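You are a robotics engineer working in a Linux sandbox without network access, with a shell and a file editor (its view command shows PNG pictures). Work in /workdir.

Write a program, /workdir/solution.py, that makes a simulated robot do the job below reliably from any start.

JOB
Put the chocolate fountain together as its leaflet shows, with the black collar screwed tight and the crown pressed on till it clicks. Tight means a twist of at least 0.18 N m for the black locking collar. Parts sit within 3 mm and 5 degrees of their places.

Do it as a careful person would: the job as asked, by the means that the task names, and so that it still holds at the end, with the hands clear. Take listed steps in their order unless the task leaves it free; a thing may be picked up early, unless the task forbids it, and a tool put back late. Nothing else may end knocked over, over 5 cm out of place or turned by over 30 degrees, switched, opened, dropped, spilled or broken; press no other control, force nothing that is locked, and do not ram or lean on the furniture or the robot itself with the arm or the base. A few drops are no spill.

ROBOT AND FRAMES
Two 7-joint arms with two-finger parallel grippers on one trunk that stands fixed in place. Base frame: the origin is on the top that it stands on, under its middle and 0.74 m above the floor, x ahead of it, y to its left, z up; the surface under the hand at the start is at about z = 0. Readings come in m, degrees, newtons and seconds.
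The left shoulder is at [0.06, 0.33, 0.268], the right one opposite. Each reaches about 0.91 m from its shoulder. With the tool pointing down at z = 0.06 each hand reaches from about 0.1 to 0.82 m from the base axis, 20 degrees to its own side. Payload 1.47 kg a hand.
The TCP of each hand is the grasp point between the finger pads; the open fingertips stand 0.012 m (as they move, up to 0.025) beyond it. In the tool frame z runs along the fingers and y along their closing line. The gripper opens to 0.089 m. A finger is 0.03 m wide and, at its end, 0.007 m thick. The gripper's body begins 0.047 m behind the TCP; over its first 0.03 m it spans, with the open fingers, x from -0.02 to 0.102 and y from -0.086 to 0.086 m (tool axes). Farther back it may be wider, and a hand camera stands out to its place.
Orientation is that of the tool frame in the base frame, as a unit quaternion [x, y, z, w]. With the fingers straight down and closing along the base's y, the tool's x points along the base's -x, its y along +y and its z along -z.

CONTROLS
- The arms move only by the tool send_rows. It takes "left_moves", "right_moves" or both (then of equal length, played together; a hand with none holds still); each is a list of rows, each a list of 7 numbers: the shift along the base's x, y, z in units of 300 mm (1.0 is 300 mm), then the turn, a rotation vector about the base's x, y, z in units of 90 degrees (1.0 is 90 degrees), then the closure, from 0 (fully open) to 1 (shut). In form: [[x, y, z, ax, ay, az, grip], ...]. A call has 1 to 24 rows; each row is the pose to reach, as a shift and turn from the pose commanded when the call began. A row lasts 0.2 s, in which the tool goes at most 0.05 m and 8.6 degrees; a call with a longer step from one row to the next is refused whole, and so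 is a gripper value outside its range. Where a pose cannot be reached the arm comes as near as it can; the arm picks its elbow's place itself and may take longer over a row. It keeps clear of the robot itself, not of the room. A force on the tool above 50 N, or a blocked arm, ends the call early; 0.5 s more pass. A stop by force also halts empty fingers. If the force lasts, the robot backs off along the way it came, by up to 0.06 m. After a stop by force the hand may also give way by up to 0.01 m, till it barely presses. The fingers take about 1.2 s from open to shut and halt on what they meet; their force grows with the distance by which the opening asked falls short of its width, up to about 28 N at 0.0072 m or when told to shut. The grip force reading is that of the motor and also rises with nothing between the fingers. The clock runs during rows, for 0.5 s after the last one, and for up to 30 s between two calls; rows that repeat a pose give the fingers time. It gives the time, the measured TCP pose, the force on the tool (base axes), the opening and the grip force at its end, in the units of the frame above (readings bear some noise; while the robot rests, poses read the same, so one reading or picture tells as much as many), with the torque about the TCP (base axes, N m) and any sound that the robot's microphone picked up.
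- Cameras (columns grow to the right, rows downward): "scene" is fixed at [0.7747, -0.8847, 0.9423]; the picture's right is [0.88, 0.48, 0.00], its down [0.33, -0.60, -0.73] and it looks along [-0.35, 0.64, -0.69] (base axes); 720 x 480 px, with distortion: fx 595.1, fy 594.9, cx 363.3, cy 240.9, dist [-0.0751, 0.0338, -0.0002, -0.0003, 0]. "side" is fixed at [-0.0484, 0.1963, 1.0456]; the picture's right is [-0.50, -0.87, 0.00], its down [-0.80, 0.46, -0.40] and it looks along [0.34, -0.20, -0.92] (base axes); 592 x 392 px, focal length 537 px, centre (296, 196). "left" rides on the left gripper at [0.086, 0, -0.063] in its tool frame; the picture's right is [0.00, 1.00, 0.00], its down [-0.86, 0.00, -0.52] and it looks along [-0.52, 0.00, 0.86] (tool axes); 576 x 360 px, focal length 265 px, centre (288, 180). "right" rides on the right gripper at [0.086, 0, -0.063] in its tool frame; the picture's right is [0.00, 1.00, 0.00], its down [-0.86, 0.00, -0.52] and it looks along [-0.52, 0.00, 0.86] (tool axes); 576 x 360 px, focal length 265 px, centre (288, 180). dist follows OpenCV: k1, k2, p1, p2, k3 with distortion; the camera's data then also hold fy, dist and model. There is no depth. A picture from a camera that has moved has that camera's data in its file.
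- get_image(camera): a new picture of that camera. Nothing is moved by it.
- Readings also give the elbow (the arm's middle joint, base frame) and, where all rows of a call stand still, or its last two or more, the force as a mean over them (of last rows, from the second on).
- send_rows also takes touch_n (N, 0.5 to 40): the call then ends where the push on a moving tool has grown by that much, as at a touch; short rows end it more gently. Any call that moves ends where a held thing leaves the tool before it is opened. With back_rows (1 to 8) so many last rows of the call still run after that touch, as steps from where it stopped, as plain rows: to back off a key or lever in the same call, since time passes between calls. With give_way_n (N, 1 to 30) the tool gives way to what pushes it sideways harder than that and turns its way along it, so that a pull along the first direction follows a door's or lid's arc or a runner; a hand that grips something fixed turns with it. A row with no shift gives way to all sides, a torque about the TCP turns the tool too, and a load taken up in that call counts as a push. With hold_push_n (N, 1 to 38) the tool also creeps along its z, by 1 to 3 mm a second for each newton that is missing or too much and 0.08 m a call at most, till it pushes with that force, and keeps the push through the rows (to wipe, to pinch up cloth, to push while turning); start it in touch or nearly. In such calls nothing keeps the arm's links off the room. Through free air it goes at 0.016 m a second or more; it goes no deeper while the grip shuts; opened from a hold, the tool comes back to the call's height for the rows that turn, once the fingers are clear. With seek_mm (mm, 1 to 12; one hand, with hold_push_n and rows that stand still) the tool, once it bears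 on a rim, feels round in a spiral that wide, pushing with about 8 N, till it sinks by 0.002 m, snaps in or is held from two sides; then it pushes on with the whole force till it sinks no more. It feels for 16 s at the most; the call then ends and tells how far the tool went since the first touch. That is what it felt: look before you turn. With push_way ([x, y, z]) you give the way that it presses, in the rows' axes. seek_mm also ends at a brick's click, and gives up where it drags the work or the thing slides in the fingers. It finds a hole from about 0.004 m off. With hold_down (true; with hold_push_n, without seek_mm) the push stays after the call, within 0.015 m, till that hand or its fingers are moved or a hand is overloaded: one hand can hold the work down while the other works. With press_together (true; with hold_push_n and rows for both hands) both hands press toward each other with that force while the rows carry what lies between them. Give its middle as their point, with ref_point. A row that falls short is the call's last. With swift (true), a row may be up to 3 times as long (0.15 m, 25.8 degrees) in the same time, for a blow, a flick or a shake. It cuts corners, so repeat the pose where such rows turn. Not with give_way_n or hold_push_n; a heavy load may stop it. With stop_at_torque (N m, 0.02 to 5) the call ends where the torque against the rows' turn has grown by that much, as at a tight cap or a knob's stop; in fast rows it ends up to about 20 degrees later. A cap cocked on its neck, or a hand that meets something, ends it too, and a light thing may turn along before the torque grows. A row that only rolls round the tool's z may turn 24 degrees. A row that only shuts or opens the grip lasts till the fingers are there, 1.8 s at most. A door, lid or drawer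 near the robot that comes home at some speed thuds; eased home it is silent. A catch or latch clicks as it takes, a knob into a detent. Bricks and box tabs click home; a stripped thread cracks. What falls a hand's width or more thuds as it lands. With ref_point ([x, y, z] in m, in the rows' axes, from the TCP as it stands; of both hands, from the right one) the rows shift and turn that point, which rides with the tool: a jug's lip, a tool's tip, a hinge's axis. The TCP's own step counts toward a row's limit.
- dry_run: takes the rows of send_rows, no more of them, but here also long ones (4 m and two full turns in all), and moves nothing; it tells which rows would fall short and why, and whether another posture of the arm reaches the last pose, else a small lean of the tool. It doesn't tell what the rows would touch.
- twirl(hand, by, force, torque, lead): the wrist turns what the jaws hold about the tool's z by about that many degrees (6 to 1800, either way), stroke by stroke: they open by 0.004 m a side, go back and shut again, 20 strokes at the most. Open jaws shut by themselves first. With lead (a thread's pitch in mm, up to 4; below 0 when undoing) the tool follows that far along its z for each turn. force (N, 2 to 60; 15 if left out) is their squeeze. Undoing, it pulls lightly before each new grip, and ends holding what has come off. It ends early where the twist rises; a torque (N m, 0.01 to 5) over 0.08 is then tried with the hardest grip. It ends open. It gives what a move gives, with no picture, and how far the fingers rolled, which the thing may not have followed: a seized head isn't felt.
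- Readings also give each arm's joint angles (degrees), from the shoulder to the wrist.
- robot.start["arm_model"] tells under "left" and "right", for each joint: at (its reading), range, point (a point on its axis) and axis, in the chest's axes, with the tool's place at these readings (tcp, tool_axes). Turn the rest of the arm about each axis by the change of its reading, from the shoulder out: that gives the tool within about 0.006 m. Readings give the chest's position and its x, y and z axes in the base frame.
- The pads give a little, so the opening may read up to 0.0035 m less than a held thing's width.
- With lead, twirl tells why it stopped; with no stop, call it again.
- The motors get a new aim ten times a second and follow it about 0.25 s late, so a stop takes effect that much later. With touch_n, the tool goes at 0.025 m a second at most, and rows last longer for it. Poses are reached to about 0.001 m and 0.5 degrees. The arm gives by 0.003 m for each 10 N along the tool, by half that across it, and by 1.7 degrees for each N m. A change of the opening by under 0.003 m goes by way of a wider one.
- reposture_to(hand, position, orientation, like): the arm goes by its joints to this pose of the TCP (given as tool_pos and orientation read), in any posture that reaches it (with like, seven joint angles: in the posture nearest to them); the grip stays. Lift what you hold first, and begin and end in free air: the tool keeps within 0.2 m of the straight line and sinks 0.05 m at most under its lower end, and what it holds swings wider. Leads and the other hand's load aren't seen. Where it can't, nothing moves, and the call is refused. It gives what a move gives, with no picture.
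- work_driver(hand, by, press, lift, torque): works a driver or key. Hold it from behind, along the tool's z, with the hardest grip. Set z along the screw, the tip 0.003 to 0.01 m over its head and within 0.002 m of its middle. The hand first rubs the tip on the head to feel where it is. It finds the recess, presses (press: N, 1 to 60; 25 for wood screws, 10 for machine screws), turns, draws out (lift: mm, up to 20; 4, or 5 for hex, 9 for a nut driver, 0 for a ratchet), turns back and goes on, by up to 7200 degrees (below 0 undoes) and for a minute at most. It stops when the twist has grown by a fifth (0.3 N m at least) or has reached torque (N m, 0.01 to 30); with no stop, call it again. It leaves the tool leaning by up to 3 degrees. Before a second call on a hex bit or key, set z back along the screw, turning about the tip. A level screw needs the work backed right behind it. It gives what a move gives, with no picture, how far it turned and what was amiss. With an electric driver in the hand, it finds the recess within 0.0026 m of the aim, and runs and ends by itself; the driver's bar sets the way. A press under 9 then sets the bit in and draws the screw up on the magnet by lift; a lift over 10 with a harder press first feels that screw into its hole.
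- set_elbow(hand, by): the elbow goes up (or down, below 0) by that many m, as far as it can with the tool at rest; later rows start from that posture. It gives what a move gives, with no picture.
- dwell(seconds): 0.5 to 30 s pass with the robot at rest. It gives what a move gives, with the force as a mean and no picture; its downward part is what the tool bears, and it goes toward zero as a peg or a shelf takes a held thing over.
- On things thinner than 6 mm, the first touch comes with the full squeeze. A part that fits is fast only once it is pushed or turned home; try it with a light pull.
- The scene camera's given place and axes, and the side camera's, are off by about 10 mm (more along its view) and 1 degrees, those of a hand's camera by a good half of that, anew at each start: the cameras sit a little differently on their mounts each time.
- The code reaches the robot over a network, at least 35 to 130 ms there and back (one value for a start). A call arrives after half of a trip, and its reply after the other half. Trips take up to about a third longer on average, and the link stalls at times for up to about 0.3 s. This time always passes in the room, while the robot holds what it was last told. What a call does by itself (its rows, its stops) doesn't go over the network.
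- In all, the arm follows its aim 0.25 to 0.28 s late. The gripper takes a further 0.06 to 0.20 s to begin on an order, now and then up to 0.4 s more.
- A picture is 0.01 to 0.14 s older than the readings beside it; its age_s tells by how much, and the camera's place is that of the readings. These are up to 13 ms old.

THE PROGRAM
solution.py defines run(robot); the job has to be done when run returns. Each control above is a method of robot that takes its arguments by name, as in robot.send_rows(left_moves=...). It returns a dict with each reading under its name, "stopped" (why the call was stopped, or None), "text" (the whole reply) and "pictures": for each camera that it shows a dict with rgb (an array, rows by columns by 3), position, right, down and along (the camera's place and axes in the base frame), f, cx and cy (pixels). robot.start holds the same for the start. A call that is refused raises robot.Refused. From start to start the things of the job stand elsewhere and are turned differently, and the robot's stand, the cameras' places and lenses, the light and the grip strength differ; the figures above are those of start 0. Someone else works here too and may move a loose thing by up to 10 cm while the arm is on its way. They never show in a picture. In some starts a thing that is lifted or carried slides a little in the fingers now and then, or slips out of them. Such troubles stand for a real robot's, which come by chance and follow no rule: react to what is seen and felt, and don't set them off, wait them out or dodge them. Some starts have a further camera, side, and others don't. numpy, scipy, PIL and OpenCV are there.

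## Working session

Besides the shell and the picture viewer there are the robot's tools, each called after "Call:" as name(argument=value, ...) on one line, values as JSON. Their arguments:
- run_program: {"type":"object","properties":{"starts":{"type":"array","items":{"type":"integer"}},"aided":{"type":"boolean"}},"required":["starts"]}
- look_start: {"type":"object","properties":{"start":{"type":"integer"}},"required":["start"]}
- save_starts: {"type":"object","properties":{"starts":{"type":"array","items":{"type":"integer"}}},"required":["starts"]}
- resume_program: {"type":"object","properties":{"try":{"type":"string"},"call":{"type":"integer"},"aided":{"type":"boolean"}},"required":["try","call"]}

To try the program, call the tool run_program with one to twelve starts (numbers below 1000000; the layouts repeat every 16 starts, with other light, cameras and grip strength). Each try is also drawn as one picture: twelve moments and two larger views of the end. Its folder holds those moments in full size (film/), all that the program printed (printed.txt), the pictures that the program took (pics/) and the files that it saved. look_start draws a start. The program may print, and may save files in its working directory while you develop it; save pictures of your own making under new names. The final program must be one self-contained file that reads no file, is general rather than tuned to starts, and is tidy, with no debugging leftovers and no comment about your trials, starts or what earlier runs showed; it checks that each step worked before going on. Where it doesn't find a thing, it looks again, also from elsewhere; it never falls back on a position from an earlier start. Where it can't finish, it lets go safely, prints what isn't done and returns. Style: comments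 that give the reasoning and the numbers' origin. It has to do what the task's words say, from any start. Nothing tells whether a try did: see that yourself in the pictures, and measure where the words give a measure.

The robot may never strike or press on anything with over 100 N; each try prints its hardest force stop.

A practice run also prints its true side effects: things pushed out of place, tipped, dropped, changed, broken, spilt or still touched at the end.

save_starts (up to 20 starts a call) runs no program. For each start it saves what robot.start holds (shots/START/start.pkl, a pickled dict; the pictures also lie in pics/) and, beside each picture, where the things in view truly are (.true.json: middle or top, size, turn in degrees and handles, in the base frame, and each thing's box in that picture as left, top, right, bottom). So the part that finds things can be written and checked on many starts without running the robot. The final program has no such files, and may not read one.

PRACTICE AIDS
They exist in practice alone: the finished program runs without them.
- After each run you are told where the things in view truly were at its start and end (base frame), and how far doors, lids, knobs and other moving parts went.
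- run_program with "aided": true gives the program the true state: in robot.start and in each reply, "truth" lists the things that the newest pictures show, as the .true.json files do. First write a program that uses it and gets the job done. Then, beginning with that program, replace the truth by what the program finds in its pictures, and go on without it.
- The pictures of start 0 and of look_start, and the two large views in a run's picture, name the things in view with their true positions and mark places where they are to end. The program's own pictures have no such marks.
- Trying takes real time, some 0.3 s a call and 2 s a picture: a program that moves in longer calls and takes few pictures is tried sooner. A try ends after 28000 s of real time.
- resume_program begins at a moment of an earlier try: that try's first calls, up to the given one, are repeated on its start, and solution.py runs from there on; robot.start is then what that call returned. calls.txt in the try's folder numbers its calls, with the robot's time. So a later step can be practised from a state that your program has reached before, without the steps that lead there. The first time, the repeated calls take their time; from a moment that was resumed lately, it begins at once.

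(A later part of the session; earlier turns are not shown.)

Call:
run_program(starts=[152,160,161,162,163,164,165,166,167,168,169,170], aided=true)

```text
start 152: the program ran to its end; ended at 696 s after 359 calls; force stops 0; side effects: none; picture: runs/053_start152/film.png
truly, at the start (base frame, m): red sealing ring middle [0.27, 0.177, 0.019], turned -90.0 degrees; steel chocolate basin middle [0.43, 0.252, 0.026], turned -90.0 degrees; cream auger middle [0.275, -0.058, 0.073], turned -90.0 degrees; stepped steel tower middle [0.071, -0.163, 0.022], turned -94.0 degrees; large steel tier middle [0.45, -0.123, 0.025], turned -90.0 degrees; medium steel tier middle [0.445, -0.276, 0.024], turned -90.0 degrees; small steel tier middle [0.218, -0.307, 0.023], turned 55.0 degrees; black locking collar middle [0.2, 0.393, 0.013], turned -168.0 degrees; brown crown cup middle [0.2, 0.293, 0.018], turned -90.0 degrees; chocolate fountain base middle [0.38, 0.052, 0.069], turned -90.0 degrees; teal fountain board middle [0.375, 0.052, 0.011], turned -90.0 degrees; chocolate fountain leaflet middle [0.644, 0.052, 0.133], turned -90.0 degrees
truly, at the end (base frame, m): red sealing ring middle [0.384, 0.051, 0.087], turned -94.0 degrees; steel chocolate basin middle [0.386, 0.052, 0.106], turned -109.0 degrees; cream auger middle [0.385, 0.052, 0.173], turned -116.0 degrees; stepped steel tower middle [0.385, 0.053, 0.168], turned -74.0 degrees; large steel tier middle [0.385, 0.053, 0.138], turned -75.0 degrees; medium steel tier middle [0.385, 0.053, 0.177], turned -75.0 degrees; small steel tier middle [0.385, 0.053, 0.212], turned 25.0 degrees; black locking collar middle [0.385, 0.051, 0.1], turned -124.0 degrees; brown crown cup middle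 [0.385, 0.053, 0.243], turned -16.0 degrees
While fitting the collar: the collar is not where it was.
The fountain is put together: the collar is tight and the crown has clicked.

start 160: the program ran to its end; ended at 830 s after 419 calls; force stops 0; side effects: none; picture: runs/053_start160/film.png
truly, at the start (base frame, m): red sealing ring middle [0.27, 0.127, 0.019], turned -90.0 degrees; steel chocolate basin middle [0.43, 0.202, 0.026], turned -90.0 degrees; cream auger middle [0.275, -0.108, 0.073], turned -90.0 degrees; stepped steel tower middle [0.075, -0.118, 0.021], turned 91.0 degrees; large steel tier middle [0.45, -0.173, 0.025], turned -90.0 degrees; medium steel tier middle [0.445, -0.326, 0.024], turned -90.0 degrees; small steel tier middle [0.3, -0.313, 0.023], turned -90.0 degrees; black locking collar middle [0.195, 0.092, 0.012], turned 161.0 degrees; brown crown cup middle [0.231, 0.368, 0.021], turned -109.0 degrees; chocolate fountain base middle [0.38, 0.002, 0.069], turned -90.0 degrees; chocolate fountain leaflet middle [0.644, 0.002, 0.133], turned -90.0 degrees; teal fountain board middle [0.375, 0.002, 0.011], turned -90.0 degrees
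truly, at the end (base frame, m): red sealing ring middle [0.384, 0.002, 0.087], turned -117.0 degrees; steel chocolate basin middle [0.384, 0.002, 0.106], turned -88.0 degrees; cream auger middle [0.385, 0.002, 0.173], turned -61.0 degrees; stepped steel tower middle [0.385, 0.001, 0.168], turned -140.0 degrees; large steel tier middle [0.385, 0.001, 0.138], turned -75.0 degrees; medium steel tier middle [0.385, 0.001, 0.177], turned -115.0 degrees; small steel tier middle [0.384, 0.0, 0.212], turned -29.0 degrees; black locking collar middle [0.385, 0.002, 0.1], turned 137.0 degrees; brown crown cup middle [0.385, 0.001, 0.243], turned 1.0 degrees
While fitting the tower: the part slipped out of the fingers.
While fitting the medium tier: the part slipped out of the fingers.
While fitting the medium tier: the part slipped out of the fingers.
While fitting the medium tier: the part slipped out of the fingers.
The fountain is put together: the collar is tight and the crown has clicked.

start 161: the program ran to its end; ended at 780 s after 403 calls; force stops 0; side effects: none; picture: runs/053_start161/film.png
truly, at the start (base frame, m): red sealing ring middle [0.22, 0.177, 0.019], turned -90.0 degrees; steel chocolate basin middle [0.38, 0.252, 0.026], turned -90.0 degrees; cream auger middle [0.225, -0.058, 0.073], turned -90.0 degrees; stepped steel tower middle [0.026, -0.071, 0.021], turned -94.0 degrees; large steel tier middle [0.4, -0.123, 0.025], turned -90.0 degrees; medium steel tier middle [0.395, -0.276, 0.024], turned -90.0 degrees; small steel tier middle [0.15, -0.178, 0.021], turned 94.0 degrees; black locking collar middle [0.041, 0.209, 0.008], turned 65.0 degrees; brown crown cup middle [0.187, 0.067, 0.021], turned 78.0 degrees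; chocolate fountain base middle [0.33, 0.052, 0.069], turned -90.0 degrees; teal fountain board middle [0.325, 0.052, 0.011], turned -90.0 degrees; chocolate fountain leaflet middle [0.594, 0.052, 0.133], turned -90.0 degrees
truly, at the end (base frame, m): red sealing ring middle [0.335, 0.051, 0.087], turned -116.0 degrees; steel chocolate basin middle [0.336, 0.053, 0.106], turned -105.0 degrees; cream auger middle [0.335, 0.052, 0.173], turned -75.0 degrees; stepped steel tower middle [0.336, 0.051, 0.168], turned -127.0 degrees; large steel tier middle [0.336, 0.051, 0.138], turned -60.0 degrees; medium steel tier middle [0.336, 0.051, 0.177], turned -73.0 degrees; small steel tier middle [0.336, 0.051, 0.212], turned 94.0 degrees; black locking collar middle [0.335, 0.052, 0.1], turned -88.0 degrees; brown crown cup middle [0.336, 0.051, 0.243], turned 62.0 degrees
The fountain is put together: the collar is tight and the crown has clicked.

start 162: the program ran to its end; ended at 1058 s after 526 calls; force stops 0; side effects: none; picture: runs/053_start162/film.png
truly, at the start (base frame, m): red sealing ring middle [0.22, 0.127, 0.019], turned -90.0 degrees; steel chocolate basin middle [0.38, 0.202, 0.026], turned -90.0 degrees; cream auger middle [0.225, -0.108, 0.073], turned -90.0 degrees; stepped steel tower middle [0.123, 0.012, 0.075], turned 82.0 degrees; large steel tier middle [0.4, -0.173, 0.025], turned -90.0 degrees; medium steel tier middle [0.154, -0.197, 0.023], turned 173.0 degrees; small steel tier middle [0.182, -0.356, 0.023], turned 70.0 degrees; black locking collar middle [0.163, 0.369, 0.017], turned -173.0 degrees; brown crown cup middle [0.045, 0.174, 0.012], turned 41.0 degrees; chocolate fountain base middle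 [0.33, 0.002, 0.069], turned -90.0 degrees; chocolate fountain leaflet middle [0.594, 0.002, 0.133], turned -90.0 degrees; teal fountain board middle [0.325, 0.002, 0.011], turned -90.0 degrees
truly, at the end (base frame, m): red sealing ring middle [0.335, 0.001, 0.087], turned -123.0 degrees; steel chocolate basin middle [0.335, 0.001, 0.106], turned -94.0 degrees; cream auger middle [0.464, -0.124, 0.02], turned 28.0 degrees; stepped steel tower middle [0.335, 0.001, 0.168], turned 141.0 degrees; large steel tier middle [0.336, 0.001, 0.138], turned -62.0 degrees; medium steel tier middle [0.335, 0.001, 0.177], turned -166.0 degrees; small steel tier middle [0.335, 0.0, 0.212], turned 42.0 degrees; black locking collar middle [0.334, 0.002, 0.1], turned 106.0 degrees; brown crown cup middle [0.335, 0.001, 0.243], turned -16.0 degrees
While fitting the basin: the basin is not where it was.
While fitting the tower: the tower does not go down.
While fitting the tower: the tower is not where it was.
While fitting the medium tier: the part slipped out of the fingers.
The fountain is put together: the collar is tight and the crown has clicked.

start 163: the program ran to its end; ended at 639 s after 323 calls; force stops 0; side effects: none; picture: runs/053_start163/film.png
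truly, at the start (base frame, m): red sealing ring middle [0.27, 0.127, 0.019], turned -90.0 degrees; steel chocolate basin middle [0.43, 0.202, 0.026], turned -90.0 degrees; cream auger middle [0.275, -0.108, 0.073], turned -90.0 degrees; stepped steel tower middle [0.212, -0.014, 0.084], turned 2.0 degrees; large steel tier middle [0.45, -0.173, 0.025], turned -90.0 degrees; medium steel tier middle [0.445, -0.326, 0.024], turned -90.0 degrees; small steel tier middle [0.195, -0.189, 0.021], turned -91.0 degrees; black locking collar middle [0.125, 0.075, 0.008], turned -129.0 degrees; brown crown cup middle [0.203, 0.355, 0.019], turned 119.0 degrees; chocolate fountain base middle [0.38, 0.002, 0.069], turned -90.0 degrees; chocolate fountain leaflet middle [0.644, 0.002, 0.133], turned -90.0 degrees; teal fountain board middle [0.375, 0.002, 0.011], turned -90.0 degrees
truly, at the end (base frame, m): steel chocolate basin middle [0.385, 0.002, 0.106], turned -105.0 degrees; cream auger middle [0.385, 0.002, 0.173], turned -59.0 degrees; stepped steel tower middle [0.386, 0.001, 0.168], turned 32.0 degrees; large steel tier middle [0.386, 0.001, 0.138], turned -77.0 degrees; medium steel tier middle [0.386, 0.001, 0.177], turned -78.0 degrees; small steel tier middle [0.386, 0.001, 0.212], turned -76.0 degrees; brown crown cup middle [0.386, 0.001, 0.243], turned 153.0 degrees
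The fountain is put together: the collar is tight and the crown has clicked.

start 164: the program ran to its end; ended at 743 s after 368 calls; force stops 0; side effects: none; picture: runs/053_start164/film.png
truly, at the start (base frame, m): red sealing ring middle [0.27, 0.127, 0.019], turned -90.0 degrees; steel chocolate basin middle [0.43, 0.202, 0.026], turned -90.0 degrees; cream auger middle [0.275, -0.108, 0.073], turned -90.0 degrees; stepped steel tower middle [0.074, -0.204, 0.021], turned 97.0 degrees; large steel tier middle [0.45, -0.173, 0.025], turned -90.0 degrees; medium steel tier middle [0.445, -0.326, 0.024], turned -90.0 degrees; small steel tier middle [0.227, -0.359, 0.023], turned -12.0 degrees; black locking collar middle [0.168, -0.025, 0.008], turned 27.0 degrees; brown crown cup middle [0.126, 0.157, 0.012], turned 73.0 degrees; chocolate fountain base middle [0.38, 0.002, 0.069], turned -90.0 degrees; teal fountain board middle [0.375, 0.002, 0.011], turned -90.0 degrees; chocolate fountain leaflet middle [0.644, 0.002, 0.133], turned -90.0 degrees
truly, at the end (base frame, m): red sealing ring middle [0.385, 0.001, 0.087], turned -121.0 degrees; steel chocolate basin middle [0.385, 0.003, 0.106], turned -90.0 degrees; cream auger middle [0.386, 0.002, 0.173], turned -74.0 degrees; stepped steel tower middle [0.386, 0.002, 0.168], turned -60.0 degrees; large steel tier middle [0.386, 0.002, 0.138], turned -74.0 degrees; medium steel tier middle [0.386, 0.002, 0.177], turned -75.0 degrees; small steel tier middle [0.386, 0.002, 0.212], turned -117.0 degrees; black locking collar middle [0.385, 0.002, 0.1], turned -1.0 degrees; brown crown cup middle [0.386, 0.002, 0.243], turned -76.0 degrees
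The fountain is put together: the collar is tight and the crown has clicked.

start 165: the program ran to its end; ended at 710 s after 354 calls; force stops 0; side effects: none; picture: runs/053_start165/film.png
truly, at the start (base frame, m): red sealing ring middle [0.27, 0.127, 0.019], turned -90.0 degrees; steel chocolate basin middle [0.43, 0.202, 0.026], turned -90.0 degrees; cream auger middle [0.275, -0.108, 0.073], turned -90.0 degrees; stepped steel tower middle [0.09, -0.206, 0.022], turned -90.0 degrees; large steel tier middle [0.45, -0.173, 0.025], turned -90.0 degrees; medium steel tier middle [0.445, -0.326, 0.024], turned -90.0 degrees; small steel tier middle [0.217, -0.331, 0.023], turned -30.0 degrees; black locking collar middle [0.156, 0.125, 0.008], turned -138.0 degrees; brown crown cup middle [0.217, 0.326, 0.021], turned 29.0 degrees; chocolate fountain base middle [0.38, 0.002, 0.069], turned -90.0 degrees; teal fountain board middle [0.375, 0.002, 0.011], turned -90.0 degrees; chocolate fountain leaflet middle [0.644, 0.002, 0.133], turned -90.0 degrees
truly, at the end (base frame, m): red sealing ring middle [0.386, 0.002, 0.087], turned -122.0 degrees; steel chocolate basin middle [0.385, 0.002, 0.106], turned -91.0 degrees; cream auger middle [0.385, 0.002, 0.173], turned -76.0 degrees; stepped steel tower middle [0.385, 0.001, 0.168], turned 69.0 degrees; large steel tier middle [0.386, 0.002, 0.138], turned -75.0 degrees; medium steel tier middle [0.385, 0.001, 0.177], turned -75.0 degrees; small steel tier middle [0.385, 0.001, 0.212], turned -106.0 degrees; black locking collar middle [0.385, 0.002, 0.1], turned 164.0 degrees; brown crown cup middle [0.385, 0.001, 0.243], turned 60.0 degrees
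The fountain is put together: the collar is tight and the crown has clicked.

start 166: the program ran to its end; ended at 690 s after 358 calls; force stops 0; side effects: none; picture: runs/053_start166/film.png
truly, at the start (base frame, m): red sealing ring middle [0.27, 0.177, 0.019], turned -90.0 degrees; steel chocolate basin middle [0.43, 0.252, 0.026], turned -90.0 degrees; cream auger middle [0.275, -0.058, 0.073], turned -90.0 degrees; stepped steel tower middle [0.106, -0.118, 0.022], turned -105.0 degrees; large steel tier middle [0.45, -0.123, 0.025], turned -90.0 degrees; medium steel tier middle [0.445, -0.276, 0.024], turned -90.0 degrees; small steel tier middle [0.197, -0.18, 0.021], turned -164.0 degrees; black locking collar middle [0.169, 0.104, 0.008], turned -47.0 degrees; brown crown cup middle [0.229, 0.401, 0.021], turned -145.0 degrees; chocolate fountain base middle [0.38, 0.052, 0.069], turned -90.0 degrees; teal fountain board middle [0.375, 0.052, 0.011], turned -90.0 degrees; chocolate fountain leaflet middle [0.644, 0.052, 0.133], turned -90.0 degrees
truly, at the end (base frame, m): red sealing ring middle [0.385, 0.051, 0.087], turned -107.0 degrees; steel chocolate basin middle [0.386, 0.052, 0.106], turned -109.0 degrees; cream auger middle [0.385, 0.052, 0.173], turned -87.0 degrees; stepped steel tower middle [0.386, 0.052, 0.168], turned 3.0 degrees; large steel tier middle [0.386, 0.053, 0.138], turned -90.0 degrees; medium steel tier middle [0.386, 0.053, 0.177], turned -103.0 degrees; small steel tier middle [0.386, 0.052, 0.212], turned -148.0 degrees; black locking collar middle [0.385, 0.051, 0.1], turned -120.0 degrees; brown crown cup middle [0.386, 0.052, 0.243], turned -175.0 degrees
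The fountain is put together: the collar is tight and the crown has clicked.

start 167: the program ran to its end; ended at 666 s after 338 calls; force stops 0; side effects: none; picture: runs/053_start167/film.png
truly, at the start (base frame, m): red sealing ring middle [0.27, 0.127, 0.019], turned -90.0 degrees; steel chocolate basin middle [0.43, 0.202, 0.026], turned -90.0 degrees; cream auger middle [0.275, -0.108, 0.073], turned -90.0 degrees; stepped steel tower middle [0.064, -0.172, 0.021], turned 97.0 degrees; large steel tier middle [0.45, -0.173, 0.025], turned -90.0 degrees; medium steel tier middle [0.445, -0.326, 0.024], turned -90.0 degrees; small steel tier middle [0.2, -0.281, 0.021], turned -26.0 degrees; black locking collar middle [0.179, 0.179, 0.008], turned -8.0 degrees; brown crown cup middle [0.224, 0.333, 0.021], turned -114.0 degrees; chocolate fountain base middle [0.38, 0.002, 0.069], turned -90.0 degrees; teal fountain board middle [0.375, 0.002, 0.011], turned -90.0 degrees; chocolate fountain leaflet middle [0.645, 0.016, 0.133], turned -90.0 degrees
truly, at the end (base frame, m): red sealing ring middle [0.385, 0.002, 0.087], turned -120.0 degrees; steel chocolate basin middle [0.385, 0.003, 0.106], turned -107.0 degrees; cream auger middle [0.384, 0.003, 0.173], turned -78.0 degrees; stepped steel tower middle [0.384, 0.004, 0.168], turned -147.0 degrees; large steel tier middle [0.384, 0.004, 0.138], turned -75.0 degrees; medium steel tier middle [0.384, 0.004, 0.177], turned -87.0 degrees; small steel tier middle [0.384, 0.004, 0.212], turned -22.0 degrees; black locking collar middle [0.384, 0.003, 0.1], turned -68.0 degrees; brown crown cup middle [0.384, 0.004, 0.243], turned -123.0 degrees
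The fountain is put together: the collar is tight and the crown has clicked.

start 168: the program ran to its end; ended at 873 s after 414 calls; force stops 0; side effects: none; picture: runs/053_start168/film.png
truly, at the start (base frame, m): red sealing ring middle [0.27, 0.177, 0.019], turned -90.0 degrees; steel chocolate basin middle [0.43, 0.252, 0.026], turned -90.0 degrees; cream auger middle [0.275, -0.058, 0.073], turned -90.0 degrees; stepped steel tower middle [0.071, -0.163, 0.022], turned -94.0 degrees; large steel tier middle [0.45, -0.123, 0.025], turned -90.0 degrees; medium steel tier middle [0.445, -0.276, 0.024], turned -90.0 degrees; small steel tier middle [0.218, -0.307, 0.023], turned 55.0 degrees; black locking collar middle [0.2, 0.393, 0.013], turned -168.0 degrees; brown crown cup middle [0.2, 0.293, 0.018], turned -90.0 degrees; chocolate fountain base middle [0.38, 0.052, 0.069], turned -90.0 degrees; teal fountain board middle [0.375, 0.052, 0.011], turned -90.0 degrees; chocolate fountain leaflet middle [0.644, 0.052, 0.133], turned -90.0 degrees
truly, at the end (base frame, m): red sealing ring middle [0.385, 0.05, 0.087], turned -122.0 degrees; steel chocolate basin middle [0.385, 0.051, 0.106], turned -91.0 degrees; cream auger middle [0.385, 0.051, 0.173], turned -74.0 degrees; stepped steel tower middle [0.385, 0.052, 0.168], turned 29.0 degrees; large steel tier middle [0.385, 0.052, 0.138], turned -90.0 degrees; medium steel tier middle [0.385, 0.052, 0.177], turned -73.0 degrees; small steel tier middle [0.385, 0.052, 0.212], turned 40.0 degrees; black locking collar middle [0.385, 0.051, 0.1], turned -124.0 degrees; brown crown cup middle [0.385, 0.052, 0.243], turned 30.0 degrees
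While fitting the tower: the left arm finds no free way.
While fitting the tower: the part slipped out of the fingers.
While fitting the tower: the part slipped out of the fingers.
While fitting the medium tier: the fingers closed to 0 mm on the medium tier.
The fountain is put together: the collar is tight and the crown has clicked.

start 169: the program ran to its end; ended at 670 s after 350 calls; force stops 0; side effects: none; picture: runs/053_start169/film.png
truly, at the start (base frame, m): red sealing ring middle [0.27, 0.127, 0.019], turned -90.0 degrees; steel chocolate basin middle [0.43, 0.202, 0.026], turned -90.0 degrees; cream auger middle [0.275, -0.108, 0.073], turned -90.0 degrees; stepped steel tower middle [0.109, -0.118, 0.022], turned -102.0 degrees; large steel tier middle [0.45, -0.173, 0.025], turned -90.0 degrees; medium steel tier middle [0.445, -0.326, 0.024], turned -90.0 degrees; small steel tier middle [0.189, -0.071, 0.02], turned -69.0 degrees; black locking collar middle [0.184, 0.144, 0.008], turned -130.0 degrees; brown crown cup middle [0.213, 0.299, 0.021], turned 124.0 degrees; chocolate fountain base middle [0.38, 0.002, 0.069], turned -90.0 degrees; chocolate fountain leaflet middle [0.644, 0.002, 0.133], turned -90.0 degrees; teal fountain board middle [0.375, 0.002, 0.011], turned -90.0 degrees
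truly, at the end (base frame, m): red sealing ring middle [0.385, 0.002, 0.087], turned -109.0 degrees; steel chocolate basin middle [0.385, 0.002, 0.106], turned -93.0 degrees; cream auger middle [0.384, 0.002, 0.173], turned -91.0 degrees; stepped steel tower middle [0.384, 0.001, 0.168], turned -154.0 degrees; large steel tier middle [0.385, 0.001, 0.138], turned -77.0 degrees; medium steel tier middle [0.384, 0.001, 0.177], turned -76.0 degrees; small steel tier middle [0.385, 0.001, 0.212], turned -25.0 degrees; black locking collar middle [0.385, 0.002, 0.1], turned -160.0 degrees; brown crown cup middle [0.384, 0.001, 0.243], turned 138.0 degrees
While fitting the medium tier: the part slipped out of the fingers.
The fountain is put together: the collar is tight and the crown has clicked.

start 170: the program ran to its end; ended at 713 s after 356 calls; force stops 0; side effects: none; picture: runs/053_start170/film.png
truly, at the start (base frame, m): red sealing ring middle [0.27, 0.127, 0.019], turned -90.0 degrees; steel chocolate basin middle [0.43, 0.202, 0.026], turned -90.0 degrees; cream auger middle [0.275, -0.108, 0.073], turned -90.0 degrees; stepped steel tower middle [0.233, -0.217, 0.084], turned -115.0 degrees; large steel tier middle [0.45, -0.173, 0.025], turned -90.0 degrees; medium steel tier middle [0.445, -0.326, 0.024], turned -90.0 degrees; small steel tier middle [0.215, -0.36, 0.023], turned -134.0 degrees; black locking collar middle [0.143, 0.046, 0.008], turned 5.0 degrees; brown crown cup middle [0.234, 0.352, 0.021], turned -148.0 degrees; chocolate fountain base middle [0.38, 0.002, 0.069], turned -90.0 degrees; teal fountain board middle [0.375, 0.002, 0.011], turned -90.0 degrees; chocolate fountain leaflet middle [0.644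, 0.002, 0.133], turned -90.0 degrees
truly, at the end (base frame, m): red sealing ring middle [0.385, 0.002, 0.087], turned -105.0 degrees; steel chocolate basin middle [0.385, 0.003, 0.106], turned -90.0 degrees; cream auger middle [0.386, 0.002, 0.173], turned -83.0 degrees; stepped steel tower middle [0.386, 0.003, 0.168], turned -101.0 degrees; large steel tier middle [0.386, 0.003, 0.138], turned -91.0 degrees; medium steel tier middle [0.386, 0.003, 0.177], turned -75.0 degrees; small steel tier middle [0.386, 0.003, 0.212], turned -178.0 degrees; black locking collar middle [0.385, 0.002, 0.1], turned -83.0 degrees; brown crown cup middle [0.386, 0.003, 0.243], turned -178.0 degrees
While fitting the crown: the crown is not where it was.
The fountain is put together: the collar is tight and the crown has clicked.
```

```bash
cd /workdir; cp dev/final_1352.py solution.py; grep -h "leant\|hardest" runs/053*/log.txt | cut -c1-250 | head; grep -h "held crown" runs/053*/log.txt | cut -c11-200
```

```text
   held crown #49 a 0.76 0.62 slide [-0.5 -0.   1. ] [-0.4 -0.3  0.2] at [383.4  51.4 283.9] tilt 0.5 ERR [-0.6 -0.6 -0.1] dt -1 (old)
   held crown #53 a 0.74 0.59 slide [-1.2 -0.6  3. ] [ 2.7 -9.  -0. ] at [385.3  51.9 282.1] tilt 9.3 ERR [-0.7 -1.1 -1.9] dt 2 (old)
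   held crown #55 a 0.73 0.66 slide [-1.1 -0.3  2.7] [ 4.4 -7.8 -0. ] at [385.5  53.  285.1] tilt 2.1 ERR [-0.5 -1.  -1.9] dt 0 (old)
   held crown #61 a 0.82 0.74 slide [-0.1 -0.   0.6] [-0.  -0.9 -0. ] at [385.7   1.  284.4] tilt 1.0 ERR [-0.3 -0.  -0.6] dt 1 (old)
   held crown #65 a 0.62 0.60 slide [-0.7 -1.5  1.3] [ 3.3 -0.3 -0. ] at [384.8   1.1 283.9] tilt 3.0 ERR [-0.2  0.1 -0.1] dt -4 (old)
   held crown #47 a 0.77 0.53 slide [0.2 0.  1.5] [ 0.5 -0.2 -0.1] at [336.6  55.9 280.8] tilt 0.4 ERR [-0.4 -1.1 -0.2] dt 0 (old)
   held crown #51 a 0.39 0.50 slide [-0.5 -0.1  1.2] [-0.7  1.5  0. ] at [334.9  51.4 282. ] tilt 1.6 ERR [-0.1  1.4  1. ] dt -5 (old)
   held crown #55 a 0.62 0.66 slide [-0.1  0.5  1.4] [-4.1 -0.7  0. ] at [336.5  52.1 281.9] tilt 4.3 ERR [ 0.5  1.1 -0.1] dt -2 (old)
   held crown #70 a 0.81 0.48 slide [-1.4  0.1  1. ] [-0.1 -1.4  0. ] at [335.9   1.2 285.3] tilt 1.5 ERR [-0.1  2.2 -0.7] dt -1 (old)
   held crown #74 a 0.74 0.62 slide [0.7 0.8 0.3] [-3.4 -6.6  0. ] at [333.6   2.3 284.3] tilt 7.6 ERR [-0.4  0.3 -0.7] dt -0 (old)
   held crown #76 a 0.75 0.55 slide [0.  0.9 0.9] [-3.9 -7.8  0. ] at [334.1   1.7 284.2] tilt 1.3 ERR [ 0.1  0.7 -1.8] dt 0 (old)
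   held crown #45 a 0.76 0.52 slide [-1.2 -0.1  0.7] [ 0.4 -0.1 -0.3] at [387.5  -0.9 283.9] tilt 0.4 ERR [-0.5 -1.9 -0.1] dt -1 (old)
   held crown #49 a 0.69 0.62 slide [-1.   1.5  3.3] [-3.5 -4.5  0. ] at [383.5  -1.6 281.3] tilt 5.6 ERR [-0.5 -0.6 -1.7] dt -1 (old)
   held crown #47 a 0.73 0.52 slide [-0.4 -0.   1.9] [ 0.6 -0.  -0.2] at [385.5   2.6 283.3] tilt 0.7 ERR [-1.5 -0.4 -0.7] dt 1 (old)
   held crown #51 a 0.68 0.54 slide [-1.2  1.1  1.3] [-6.7  0.9  0. ] at [384.4   1.7 281.9] tilt 6.7 ERR [ 1.4  0.7 -1.1] dt -1 (old)
   held crown #53 a 0.76 0.55 slide [-1.7  1.4  2.1] [-7.5  1.4  0. ] at [387.2   2.1 282.1] tilt 0.8 ERR [ 1.2  0.1 -1.9] dt -0 (old)
   held crown #47 a 0.74 0.60 slide [-0.1  0.2 -0.1] [0.5 0.6 0.2] at [386.6   2.1 285.9] tilt 1.0 ERR [-0.4  0.1 -0.1] dt 1 (old)
   held crown #51 a 0.71 0.76 slide [-0.6  0.2  3.7] [-1.7  7.6  0. ] at [384.8   2.6 280. ] tilt 8.0 ERR [-0.2 -0.4 -1. ] dt -0 (old)
   held crown #53 a 0.71 0.63 slide [-0.9  0.4  3.9] [-2.   7.5  0. ] at [386.4   1.7 283.3] tilt 0.3 ERR [ 0.4  0.7 -1.7] dt 0 (old)
   held crown #45 a 0.77 0.64 slide [-1.   0.1  1.7] [-0.4 -0.  -0.2] at [386.2  52.4 283.1] tilt 0.2 ERR [ 0.2  0.4 -0.9] dt 0 (old)
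   held crown #49 a 0.74 0.45 slide [-0.6 -0.1  3.1] [ 0.8 -8.6 -0. ] at [386.3  52.7 280.5] tilt 8.7 ERR [ 0.3 -0.3 -1.5] dt 1 (old)
   held crown #51 a 0.60 0.61 slide [-0.4 -0.2  1.1] [-0.  -1.4 -0. ] at [385.9  52.4 285.9] tilt 7.4 ERR [-0.1 -0.6 -0.1] dt 6 (old)
   held crown #53 a 0.61 0.58 slide [-0.8 -0.4  1.5] [ 0.1 -2.  -0. ] at [385.   52.3 283.6] tilt 0.7 ERR [ 0.  -0.7  0.6] dt -5 (old)
   held crown #45 a 0.74 0.54 slide [-0.4  0.1  0.8] [-0.2  0.9 -0.1] at [385.    4.2 284.7] tilt 0.9 ERR [ 0.   0.2 -0.3] dt -0 (old)
   held crown #49 a 0.61 0.72 slide [ 0.9 -0.8  0.7] [ 3.6  3.5 -0. ] at [386.5   3.6 283.7] tilt 5.1 ERR [-0.5 -0.4 -0.3] dt -1 (old)
   held crown #57 a 0.80 0.48 slide [ 0.2 -0.1  1. ] [ 0.1 -5.2 -0.1] at [384.3  51.1 283. ] tilt 5.1 ERR [ 0.3 -1.9 -0. ] dt 0 (old)
   held crown #61 a 0.73 0.54 slide [-0.8  1.1  2.5] [-4.7  4.   0. ] at [387.   50.1 283. ] tilt 6.2 ERR [ 1.  -0.9 -1. ] dt -1 (old)
   held crown #63 a 0.75 0.51 slide [-0.8  1.   2.4] [-5.1  4.1  0. ] at [385.9  51.1 285.3] tilt 0.4 ERR [ 0.9 -1.9 -0.7] dt -1 (old)
   held crown #49 a 0.74 0.67 slide [0.1 0.2 1.4] [ 0. -0. -0.] at [385.8  -2.1 283.2] tilt 0.1 ERR [-1.2 -0.1 -0.8] dt 0 (old)
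   held crown #53 a 0.67 0.66 slide [-0.6 -0.8  2.4] [ 3.4  7.2 -0. ] at [382.2   2.9 282.3] tilt 8.0 ERR [-0.8 -0.1 -0.7] dt 1 (old)
   held crown #55 a 0.73 0.43 slide [-1.2 -0.8  3.4] [ 4.2  5.2 -0. ] at [383.4   2.8 284.2] tilt 2.2 ERR [-1.6  0.8 -0.8] dt 0 (old)
   held crown #49 a 0.74 0.58 slide [-1.8 -0.1  1.3] [ 0.2 -0.  -0. ] at [386.4  -0.3 284.3] tilt 0.2 ERR [ 0.4 -1.3 -0.7] dt 0 (old)
   held crown #53 a 0.68 0.63 slide [ 0.1 -0.2 -0.9] [-0.   0.1  0. ] at [386.4   1.9 286.1] tilt 0.1 ERR [-0.6 -0.1 -0.9] dt 0 (old)
```

```bash
cd /workdir; awk '/mount auger/{f=1} /mount large/{f=0} f' runs/053_start162/log.txt | cut -c1-190
```

```text
 394  716  mount auger
 399  722    chose left cost 40 lean 0 width 24.0 open 40.0 q [ 63.   8.   7. 126.  -1.  46. 100.] goal [334.4   0.9 109. ] cpu 2
 406  731    confirm auger #33 True m 0.56 views 4 at [ 224.9 -108.2   73. ] tilt 0.0 ERR [-0.1 -0.2  0. ] dt 0
 412  739    gripped gap 22.8 F [-0.3  0.8  1.4] grip 26.0
 419  751    carried gap 22.8 q [ 49. -10.   1. 120.  -0.  70.  80.] F [-0.1 -0.3  0.2]
 426  766    track #35 True at [333.6   0.5  68.5] tilt 0.0 ERR [-0.4 -1.3 -0.5] dt 0 (old)
 426  766    held auger #34 a 0.57 0.47 slide [ 0.8 -0.1  0.2] [ 0. -1. -0.] at [334.6   1.8 222.7] tilt 0.7 ERR [ 0.6 -0.2 -0.3] dt 1 (old)
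 434  778    sank auger True off [-0.8  0.  -0.5]
 437  785    track #36 True at [333.6   0.5  68.5] tilt 0.0 ERR [-0.4 -1.3 -0.5] dt 0
 437  785    shows auger #36 True m 0.56 at [333.6   0.5 173. ] tilt 0.0 ERR [-0.4 -1.5  0. ] dt 0
 437  785  mount tower
 442  793    chose right cost 125 lean 60 width 36.4 open 52.4 q [  26.   58.   60.   94.  -17.  109. -140.] goal [333.6   0.5  93. ] cpu 4
 454  807    confirm tower #37 True m 0.55 views 4 at [123.7  11.7  75. ] tilt 0.0 ERR [ 0.7 -0.3  0. ] dt 0
 461  815    gripped gap 36.8 F [0.6 0.7 0.2] grip 26.3
 468  829    carried gap 36.8 q [  15.   54.   58.   39.    8.  143. -116.] F [-0.4 -0.2 -1.5]
 477  849    track #39 True at [333.6  -0.3  68.5] tilt 0.0 ERR [-0.4 -2.1 -0.5] dt 0 (old)
 477  849    held tower #38 a 0.63 0.45 slide [-14.3   0.1   9.8] [0.2 0.2 0.3] at [332.1  -0.  324.6] tilt 0.5 ERR [-0.9 -0.  10.6] dt -1 (old)
 490  873    sank tower True off [-0.3  1.5 11. ]
 492  876      probe off [-0.2  1.3 10.9] F [0.2 0.7 4.5] T [-6.7  0.9 -4.2]
 494  881      probe off [-0.2  0.5 11.3] F [0.1 0.8 4.6] T [-8.8  0.5 -2. ]
 496  888      probe off [-1.  -0.5 11.6] F [-0.   1.3  3.7] T [-5.3  0.2  1.7]
 498  894      probe off [-0.8 -1.1 12. ] F [0.1 1.5 6.9] T [-11.5  -3.1   4.9]
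 500  900      probe off [-0.2 -1.8 12.5] F [0.2 1.7 7.9] T [-11.    6.5  -0.9]
 503  906      probe off [-0.6 -2.7 12.6] F [-0.5  3.2  6.1] T [-7.5 -4.9  2. ]
 505  911    . 228 send_rows right {} p [345.5  -2.8 234.5] F [1.2 2.9 9.7] T [ 2.  9. -1.] gap 36.8   
 505  911      probe off [-0.5 -4.1 13. ] F [-0.2  2.1  8.8] T [-16.5  -4.3   1.6]
 507  916      probe off [ 0.2 -5.4 13.6] F [-0.7  1.   9.3] T [-10.6  -7.2   2.4]
 517  937    track #41 True at [333.2   0.9  68.5] tilt 0.0 ERR [-0.8 -0.9 -0.5] dt 0 (old)
 517  937    held tower #40 a 0.65 0.37 slide [-15.6   0.4   9.5] [-0.6  0.7 -1. ] at [334.2  -5.5 336.3] tilt 1.7 ERR [-0.8 -2.5 11.3] dt -2 (old)
 528  960    sank tower True off [ 0.2 -0.9 27.2]
 529  964      probe off [ 0.1 -0.8 27.2] F [ 0.2 -0.6  3.3] T [-7.6 -1.8 -2.7]
 532  968      probe off [-0.3 -2.  25.1] F [ 0.4 -0.8 -1.3] T [-2.7  2.6  1. ]
 535  977    sank tower True off [-0.9 -1.1 12.4]
 536  981      probe off [-0.8 -1.2 12.4] F [-0.2  0.6  5. ] T [-7.7 -2.6 -2.3]
 539  988      probe off [-0.2 -2.2 12.6] F [0.8 0.4 4.4] T [-4.  -1.4  2.2]
 541  994      probe off [ 0.3 -2.9 12.5] F [ 0.7 -0.1  6.4] T [-5.7 -0.4 -3.4]
 543 1000      probe off [-0.3 -3.4 12.5] F [0.  1.3 7. ] T [-11.9  -1.3  -2.6]
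 545 1007      probe off [-0.2 -3.4 12.6] F [-0.8  2.4  3.7] T [-11.1  -8.9   3.8]
 548 1013      probe off [-0.1 -3.3 12.8] F [-0.8  3.3  4.1] T [-4.1  5.4 -0.1]
 550 1019      probe off [-0.3 -3.5 12.8] F [-0.3  3.5  6.6] T [-8.5 -1.7  2.9]
 552 1025      probe off [-0.3 -3.6 12.8] F [-1.   4.8  6.3] T [-7.4  4.5  1.5]
 554 1034    MOVED auger [0.335, 0.002, 0.173] -> [0.464, -0.124, 0.02] tilt 90
 562 1048    track #43 True at [333.6   0.9  68.5] tilt 0.0 ERR [-1.4 -0.9 -0.5] dt 0 (old)
 562 1048    held tower #42 a 0.67 0.35 slide [-18.6   1.4  10.2] [-0.2  0.1 -0.4] at [334.2  -5.3 336.3] tilt 0.6 ERR [-1.8  1.7 12.3] dt -1 (old)
 573 1069    sank tower True off [-0.2 -1.4 27.3]
 575 1074      probe off [-0.2 -1.3 27.3] F [ 0.8 -1.2  5.4] T [1.7 3.  2.6]
 577 1079      probe off [-1.1 -0.6 27.3] F [ 0.6 -0.9  4.5] T [5.4 5.7 2.9]
 579 1086      probe off [-2.   1.2 25.4] F [0.5 1.1 0.8] T [11.  -0.9  4.1]
 582 1092      probe off [-2.2  1.1 24.9] F [ 0.3  0.7 -0.9] T [ 3.5  4.6 -2.3]
 584 1099    sank tower True off [-2.3  1.2 12.3]
 586 1103      probe off [-2.2  1.1 12.3] F [ 1.  -0.1  4.4] T [7.7 4.6 0.7]
 588 1110      probe off [-3.   1.5 12.4] F [ 0.7 -1.1  5. ] T [ 5.4  6.  -0.4]
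 591 1116      probe off [-3.1  3.1 12.2] F [1.4 0.  6.6] T [ 5.9  9.7 -1.2]
 593 1122      probe off [-3.6  2.7 12.5] F [ 1.2 -1.4  4.7] T [ 0.8  1.4 -2.8]
 595 1128      probe off [-4.6  2.6 12.5] F [ 1.6 -1.3  4.5] T [-1.7  4.2  0.2]
 597 1135      probe off [-6.3  2.3 12.7] F [ 1.6 -1.3  6.6] T [ 1.3  6.4 -0.9]
 600 1141      probe off [-6.1  2.1 12.7] F [ 1.1 -0.6  7. ] T [-3.6 10.   2.1]
 602 1147      probe off [-7.1  2.1 12.7] F [ 1.6 -1.1  5.1] T [-2.   5.8 -0.6]
 612 1168    track #45 True at [333.2   0.1  68.5] tilt 0.0 ERR [-0.8 -1.7 -0.5] dt 0 (old)
 612 1168    held tower #44 a 0.58 0.43 slide [  8.3  -0.7 -10.2] [-0.1 -0.2 -0.1] at [330.3   3.5 371.6] tilt 0.5 ERR [ 0.3  0.5 45.6] dt -2 (old)
 623 1186    sank tower True off [-0.9  0.8 46.3]
 624 1190      probe off [-0.5  0.3 46.3] F [ 0.3 -0.3  7.3] T [-9.4 16.1  1.8]
 627 1194      probe off [-1.   0.  46.3] F [ 1.1 -0.6  4.6] T [-3.9  4.8  0.4]
 629 1199      probe off [-1.2 -0.4 46.4] F [1.1 0.6 4.5] T [2.7 0.1 1.1]
 631 1203      probe off [-1.7  0.2 46.3] F [1.1 0.2 4.5] T [-1.1  2.2 -3.2]
 633 1209      probe off [-1.9  0.1 46.4] F [1.7 0.7 4.6] T [1.4 2.1 0. ]
 635 1215      probe off [-2.8  0.9 46.5] F [ 1.6 -0.5  4.8] T [-3.7  2.9  2.3]
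 638 1221      probe off [-2.9  0.2 46.6] F [2.2 0.7 6.7] T [2.3 0.  0. ]
 640 1227      probe off [-4.   0.8 46.5] F [1.4 0.3 4.5] T [ 0.6 -0.  -3.1]
 642 1230    PRINT While fitting the tower: the tower does not go down.
 642 1230    recover
 643 1232      set_down right
 643 1232        TROUBLE in carry the right arm finds no free way
 643 1232        TROUBLE in carry the right arm finds no free way
 643 1232        TROUBLE in carry the right arm finds no free way
 643 1232        TROUBLE in carry the right arm finds no free way
 643 1232        TROUBLE in carry the right arm finds no free way
 643 1233        TROUBLE in carry the right arm finds no free way
 643 1233        TROUBLE in carry the right arm finds no free way
 643 1233        TROUBLE in carry the right arm finds no free way
 643 1233        TROUBLE in carry the right arm finds no free way
 643 1233        TROUBLE in carry the right arm finds no free way
 643 1233        TROUBLE in carry the right arm finds no free way
 643 1233        TROUBLE in carry the right arm finds no free way
 655 1254        . 302 reposture_to right {} p [415.5 152.  152.4] F [ 4.1  2.6 20.6] T [ 42. -62.  -2.] gap 31.0   [ 1. -1. -2.  0.  0. -1.  1.]
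 655 1254        carried gap 31.0 q [ 74.  51.  -2.  68. -51.  95. 131.] F [ 4.1  2.6 20.6]
 655 1254        lay_down right
 656 1256          sank tower True off [ 92.  151.4 -39.1]
 660 1262          inspect tower
 660 1263            confirm tower #46 True m 0.44 views 1 at [426.  161.7 116.9] tilt 0.4 ERR [16.  -9.3 32.9] dt 0
 665 1271    chose left cost 105 lean 60 width 36.4 open 52.4 q [ 57.  35. -17.  94. -22. 103. 148.] goal [333.2   0.1  93. ] cpu 4
 672 1279    confirm tower #47 False m 0.17 views 1 at [426.  161.7 116.9] tilt 0.4 ERR [16.  -9.3 32.9] dt 0
 672 1279    TROUBLE in pick the tower is not where it was
 672 1279    PRINT While fitting the tower: the tower is not where it was.
 672 1279    recover
 672 1279    find tower
 680 1293      inspect tower
 688 1302        confirm tower #50 True m 0.60 views 3 at [409.8 170.   84. ] tilt 0.0 ERR [-0.2 -1.  -0. ] dt 0
 688 1302    PRINT FOUND tower at [409.8 170.   84. ] tilt 0.0 ERR [-0.2 -1.  -0. ] dt 0
 692 1309    chose left cost 128 lean 0 width 31.2 open 47.2 q [ 16. -11.   8. 141.   2.  49. 128.] goal [333.2   0.1  93. ] cpu 4
 701 1318    confirm tower #51 True m 0.66 views 4 at [409.7 170.   84. ] tilt 0.0 ERR [-0.3 -1.  -0. ] dt 0
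 707 1324    gripped gap 31.6 F [ 0.2 -0.5  0.4] grip 25.7
 714 1334    carried gap 31.6 q [ 23.  -8.  24.  94.   4.  93. 152.] F [-0.4  0.4 -1.2]
 721 1346    track #53 True at [333.6   0.5  68.5] tilt 0.0 ERR [-0.4 -1.3 -0.5] dt 0 (old)
 721 1346    held tower #52 a 0.73 0.53 slide [ 0.9 -0.2  0.3] [ 0.5 -0.2 -0. ] at [332.6   2.  343.1] tilt 0.9 ERR [-0.4 -1.  -0.9] dt -0 (old)
 737 1365    sank tower True off [-0.1  0.1 -0.7]
 740 1369    track #54 True at [334.    0.1  68.5] tilt 0.0 ERR [-0.  -1.7 -0.5] dt 0
 740 1369    shows tower #54 True m 0.68 at [334.    0.1 168. ] tilt 0.0 ERR [-0.  -1.9 -0. ] dt 0
```

```bash
cd /workdir; awk '/mount tower/{f=1} /mount large/{f=0} f' runs/053_start168/log.txt | cut -c1-190; sed -n 95,127p src/c_shape.py; cat dev/r2.py dev/r0.py
```

```text
 359  691  mount tower
 363  703    chose left cost 229 lean 60 width 36.4 open 52.4 q [ 67.  36.  42. 116. -65.  66. -36.] goal [384.8  51.9  93. ] cpu 4
 375  720    PRINT retrace left True
 375  723    TROUBLE in pick the left arm finds no free way
 375  723    PRINT While fitting the tower: the left arm finds no free way.
 375  723    recover
 382  748    chose left cost 133 lean 115 width 47.0 open 63.0 q [  27.   34.   48.  127.    4.   26. -124.] goal [477.8 228.   35.5] cpu 12
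 406  777    confirm tower #31 True m 0.39 views 4 at [  71.3 -163.2   20. ] tilt 93.6 ERR [ 0.3 -0.2 -2. ] dt -0
 412  785    gripped gap 46.9 F [ 0.5 -0.2  1.1] grip 27.7
 414  788    . 185 send_rows left {} p [ 127.1 -165.8   72.7] F [-1.  -0.9  2.1] T [ 7. -5. -2.] gap 5.0  stopped in row 3 (left hand): the held thing left the tool; the comman 
 414  788    PRINT While fitting the tower: the part slipped out of the fingers.
 414  788    recover
 418  794    find tower
 438  824      inspect tower
 442  830        confirm tower #34 True m 0.57 views 3 at [  67.1 -204.2   21. ] tilt 94.2 ERR [ 0.1 -1.2 -1. ] dt 0
 442  830    PRINT FOUND tower at [  67.1 -204.2   21. ] tilt 94.2 ERR [ 0.1 -1.2 -1. ] dt 0
 448  862    chose left cost 577 lean 90 width 47.0 open 55.0 q [125.  32. -39. 125.  97.  19.  -8.] goal [371.  185.2  35.5] cpu 24
 479  893    confirm tower #35 True m 0.57 views 1 at [  66.9 -202.5   19.9] tilt 93.9 ERR [-0.1  0.5 -2.1] dt -0
 485  900    gripped gap 46.2 F [-0.5  0.3 -0.1] grip 27.6
 502  943    . 213 reposture_to left {} p [ 335.5 -114.2  143.1] F [ 0.   0.7 -0.2] T [ 2. -1. -1.] gap 0.0 {'heard': 'thud', 'stopped (left hand)': 'the held thing left the tool; the comman
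 502  943    TROUBLE in carry the part slipped out of the fingers
 502  943    PRINT While fitting the tower: the part slipped out of the fingers.
 502  943    recover
 505  948    find tower
 527  977      inspect tower
 534  987        confirm tower #38 True m 0.49 views 3 at [ 215.4 -162.4   28.2] tilt 95.1 ERR [ 1.4 -0.4 -1.8] dt 1
 534  987    PRINT FOUND tower at [ 215.4 -162.4   28.2] tilt 95.1 ERR [ 1.4 -0.4 -1.8] dt 1
 539  996    chose left cost 175 lean 75 width 36.4 open 52.4 q [  4.  42.  66. 135. -97.  31. -68.] goal [384.8  51.9  93. ] cpu 4
 548 1005    confirm tower #39 True m 0.61 views 4 at [ 214.8 -163.2   27.8] tilt 94.9 ERR [ 0.8 -1.2 -2.2] dt 1
 554 1012    gripped gap 36.8 F [0.3 0.6 0.2] grip 27.7
 564 1032    carried gap 36.2 q [ -26.   -0.   31.  117.   65.  104. -123.] F [-0.3  0.8 -1.3]
 572 1049    track #41 True at [384.8  50.7  68.5] tilt 0.0 ERR [-0.2 -0.2 -0.5] dt 0 (old)
 572 1049    held tower #40 a 0.69 0.52 slide [ 0.7 -0.2  0.3] [-0.1  2.6 -0.2] at [385.4  50.9 341.5] tilt 2.9 ERR [ 0.4 -0.1 -2.5] dt -0 (old)
 588 1077    sank tower True off [-0.3  1.4 -2.2]
 591 1082    track #42 True at [385.6  53.5  68.5] tilt 0.0 ERR [ 0.6  2.6 -0.5] dt 0
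 591 1082    shows tower #42 True m 0.58 at [385.6  53.5 168. ] tilt 0.0 ERR [ 0.6  1.5 -0. ] dt 0

def tier(skirt, bore, height):
    """A dome with a neck of 12 mm on top, whose wall is 3.9 mm thick."""
    neck, rise = bore + 3.9, height - 12
    dome = [(neck + (skirt - neck) * r, rise * z) for r, z in ((1, 0), (0.93, 0.32), (0.71, 0.66), (0.35, 0.92))]
    return Shape("steel", [(*corner, 0.3) for corner in dome]
                 + [(neck, rise, 0.5), (neck, height, 0.7), (bore, height, 1), (bore, rise - 2, 0)]
                 + [(r - 2.5, max(z - 2, 0), 0) for r, z in dome[::-1]])


# The sections were measured in close pictures of the parts, to about 0.3 mm.
SHAPES = {
    "base": Shape("brown", [(0, 4, 0), (70, 4, 0), (70, 9, 0.3), (70, 58, 0.5), (68.3, 64, 0.5), (62, 68, 0.5),
                            (30, 75, 0.2), (11.1, 75, 1), (11.1, 98, 0.5), (9.5, 99, 0), (3.7, 99, 1),
                            (3.7, 119, 0.5), (0, 119, 0)]),
    "ring": Shape("red", [(11.7, 0, 0.5), (20.9, 0, 1), (20.9, 6, 1), (11.7, 6, 0.5)]),
    "basin": Shape("steel", [(11.6, 0, 0.3), (55, 0, 0), (72, 9, 0), (82, 22, 0), (85, 30, 0), (88.1, 31, 0.7),
                             (88.1, 32.6, 1), (83.6, 32.6, 0.5), (79, 23, 0), (69, 11, 0), (53, 3, 0), (11.6, 3, 1)]),
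    "collar": Shape("black", [(11.5, 0, 0.3), (17.6, 0, 1), (17.6, 15, 1), (11.5, 15, 0.5)]),
    "auger": Shape("cream", [(0, 0, 0), (12, 0, 1), (12, 21, 0.7), (4.8, 21, 0.7), (4.8, 128, 1), (0, 128, 0)]),
    "tower": Shape("steel", [(19, 0, 0.7), (23.5, 0, 1), (23.5, 44, 0.5), (20.8, 44, 1), (20.8, 83, 0.5),
                             (18.2, 83, 1), (18.2, 119, 0.5), (15.6, 119, 1), (15.6, 150, 1), (13, 150, 1),
                             (13, 22, 0), (19, 18, 0)]),
    "large tier": tier(63, 21.4, 31),
    "medium tier": tier(51.5, 18.8, 30),
    "small tier": tier(39.5, 16.3, 28),
    "crown": Shape("dark", [(16.3, 0, 0.3), (20.3, 0, 0.7), (20.3, 12, 0.7), (26.9, 24, 1), (24.5, 24, 0),
                            (20.5, 15, 0), (16.3, 15, 0.3)]),
}
# What the arms keep clear of: the auger with its flights, and the base with its knob on any side.
BULKS = dict(SHAPES, auger=Shape("cream", [(0, 0, 0), (12, 0, 0), (12, 128, 0), (0, 128, 0)]),
             base=Shape("brown", [(0, 0, 0), (82, 0, 0), (82, 48, 0), (70, 50, 0), (68, 64, 0), (30, 74.5, 0),
                                  (11, 74.5, 0), (11, 99, 0), (4, 99, 0), (4, 119, 0), (0, 119, 0)]))
# r2.py run cols k shot[:name[:box]]...   draws shots with the model at the believed pose
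exec(open('/workdir/dev/r0.py').read())
D=shots(sys.argv[1]);I=[];k=float(sys.argv[3])
for a in sys.argv[4:]:
    a=a.split(':');v=view(D[int(a[0])]);P=dict(v.parts)
    if v.held: P[v.held]=v.tool*v.in_hand
    tr=[Trace.of_part(v,n,P[n],[it for it in P.items() if it[0]!=n],every=5) for n in (a[1].split(',') if len(a)>1 and a[1] else []) if n in P]
    im=draw(v,tr,box=(576,360),k=int(k),gam=.8) if k>1 else draw(v,tr,k=1,gam=.8)
    im=np.ascontiguousarray(im[::-1,::-1]);cv2.putText(im,a[0],(4,14),0,.5,(0,255,255),1);I.append(im)
sheet(I,int(sys.argv[2]))
# load the shots of a whole run
exec(open('/workdir/dev/d1.py').read().replace("'abcde'","'abcdefgh'"))
def shots(run):
    D=pickle.load(open(glob.glob(f'/workdir/runs/{run}/shots.pkl')[0],'rb'));return D
def cams(d):
    C={h:Camera() for h in HANDS}
    for h,c in C.items(): c.mount=Pose(*d['mounts'][h]);c.cast=d.get('casts',{}).get(h,c.cast);c.place=Pose(*d['places'][h]) if 'places' in d else c.place
    return C
def view(d,C=None):
    st=Pose(*d['stated']);C=C or cams(d)
    v=View(dict(rgb=cv2.imdecode(d['png'],1),position=st.p,right=st.R[:,0],down=st.R[:,1],along=st.R[:,2],f=d['f'],cx=d['c'][0]+.5,cy=d['c'][1]+.5),C[d['hand']],d['gap'],np.float64(d['balls']));v.hand=d['hand'];v.mounts=C
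    v.truth=d['truth'];v.parts={n:Pose(*p) for n,p in d['parts'].items()};v.board=d['board'];v.held=d['held'];v.in_hand=Pose(*d['in_hand']) if d['held'] else None;v.number=0
    return v
def room_of(v):
    r=Room(v.board);r.parts=dict(v.parts)
    if 'base' in r.parts: r.mounted+=[n for n in SEATS if n in r.parts and np.linalg.norm(r.parts[n].p-r.parts['base'].p-UP*SEATS[n])<.003]
    return r
```

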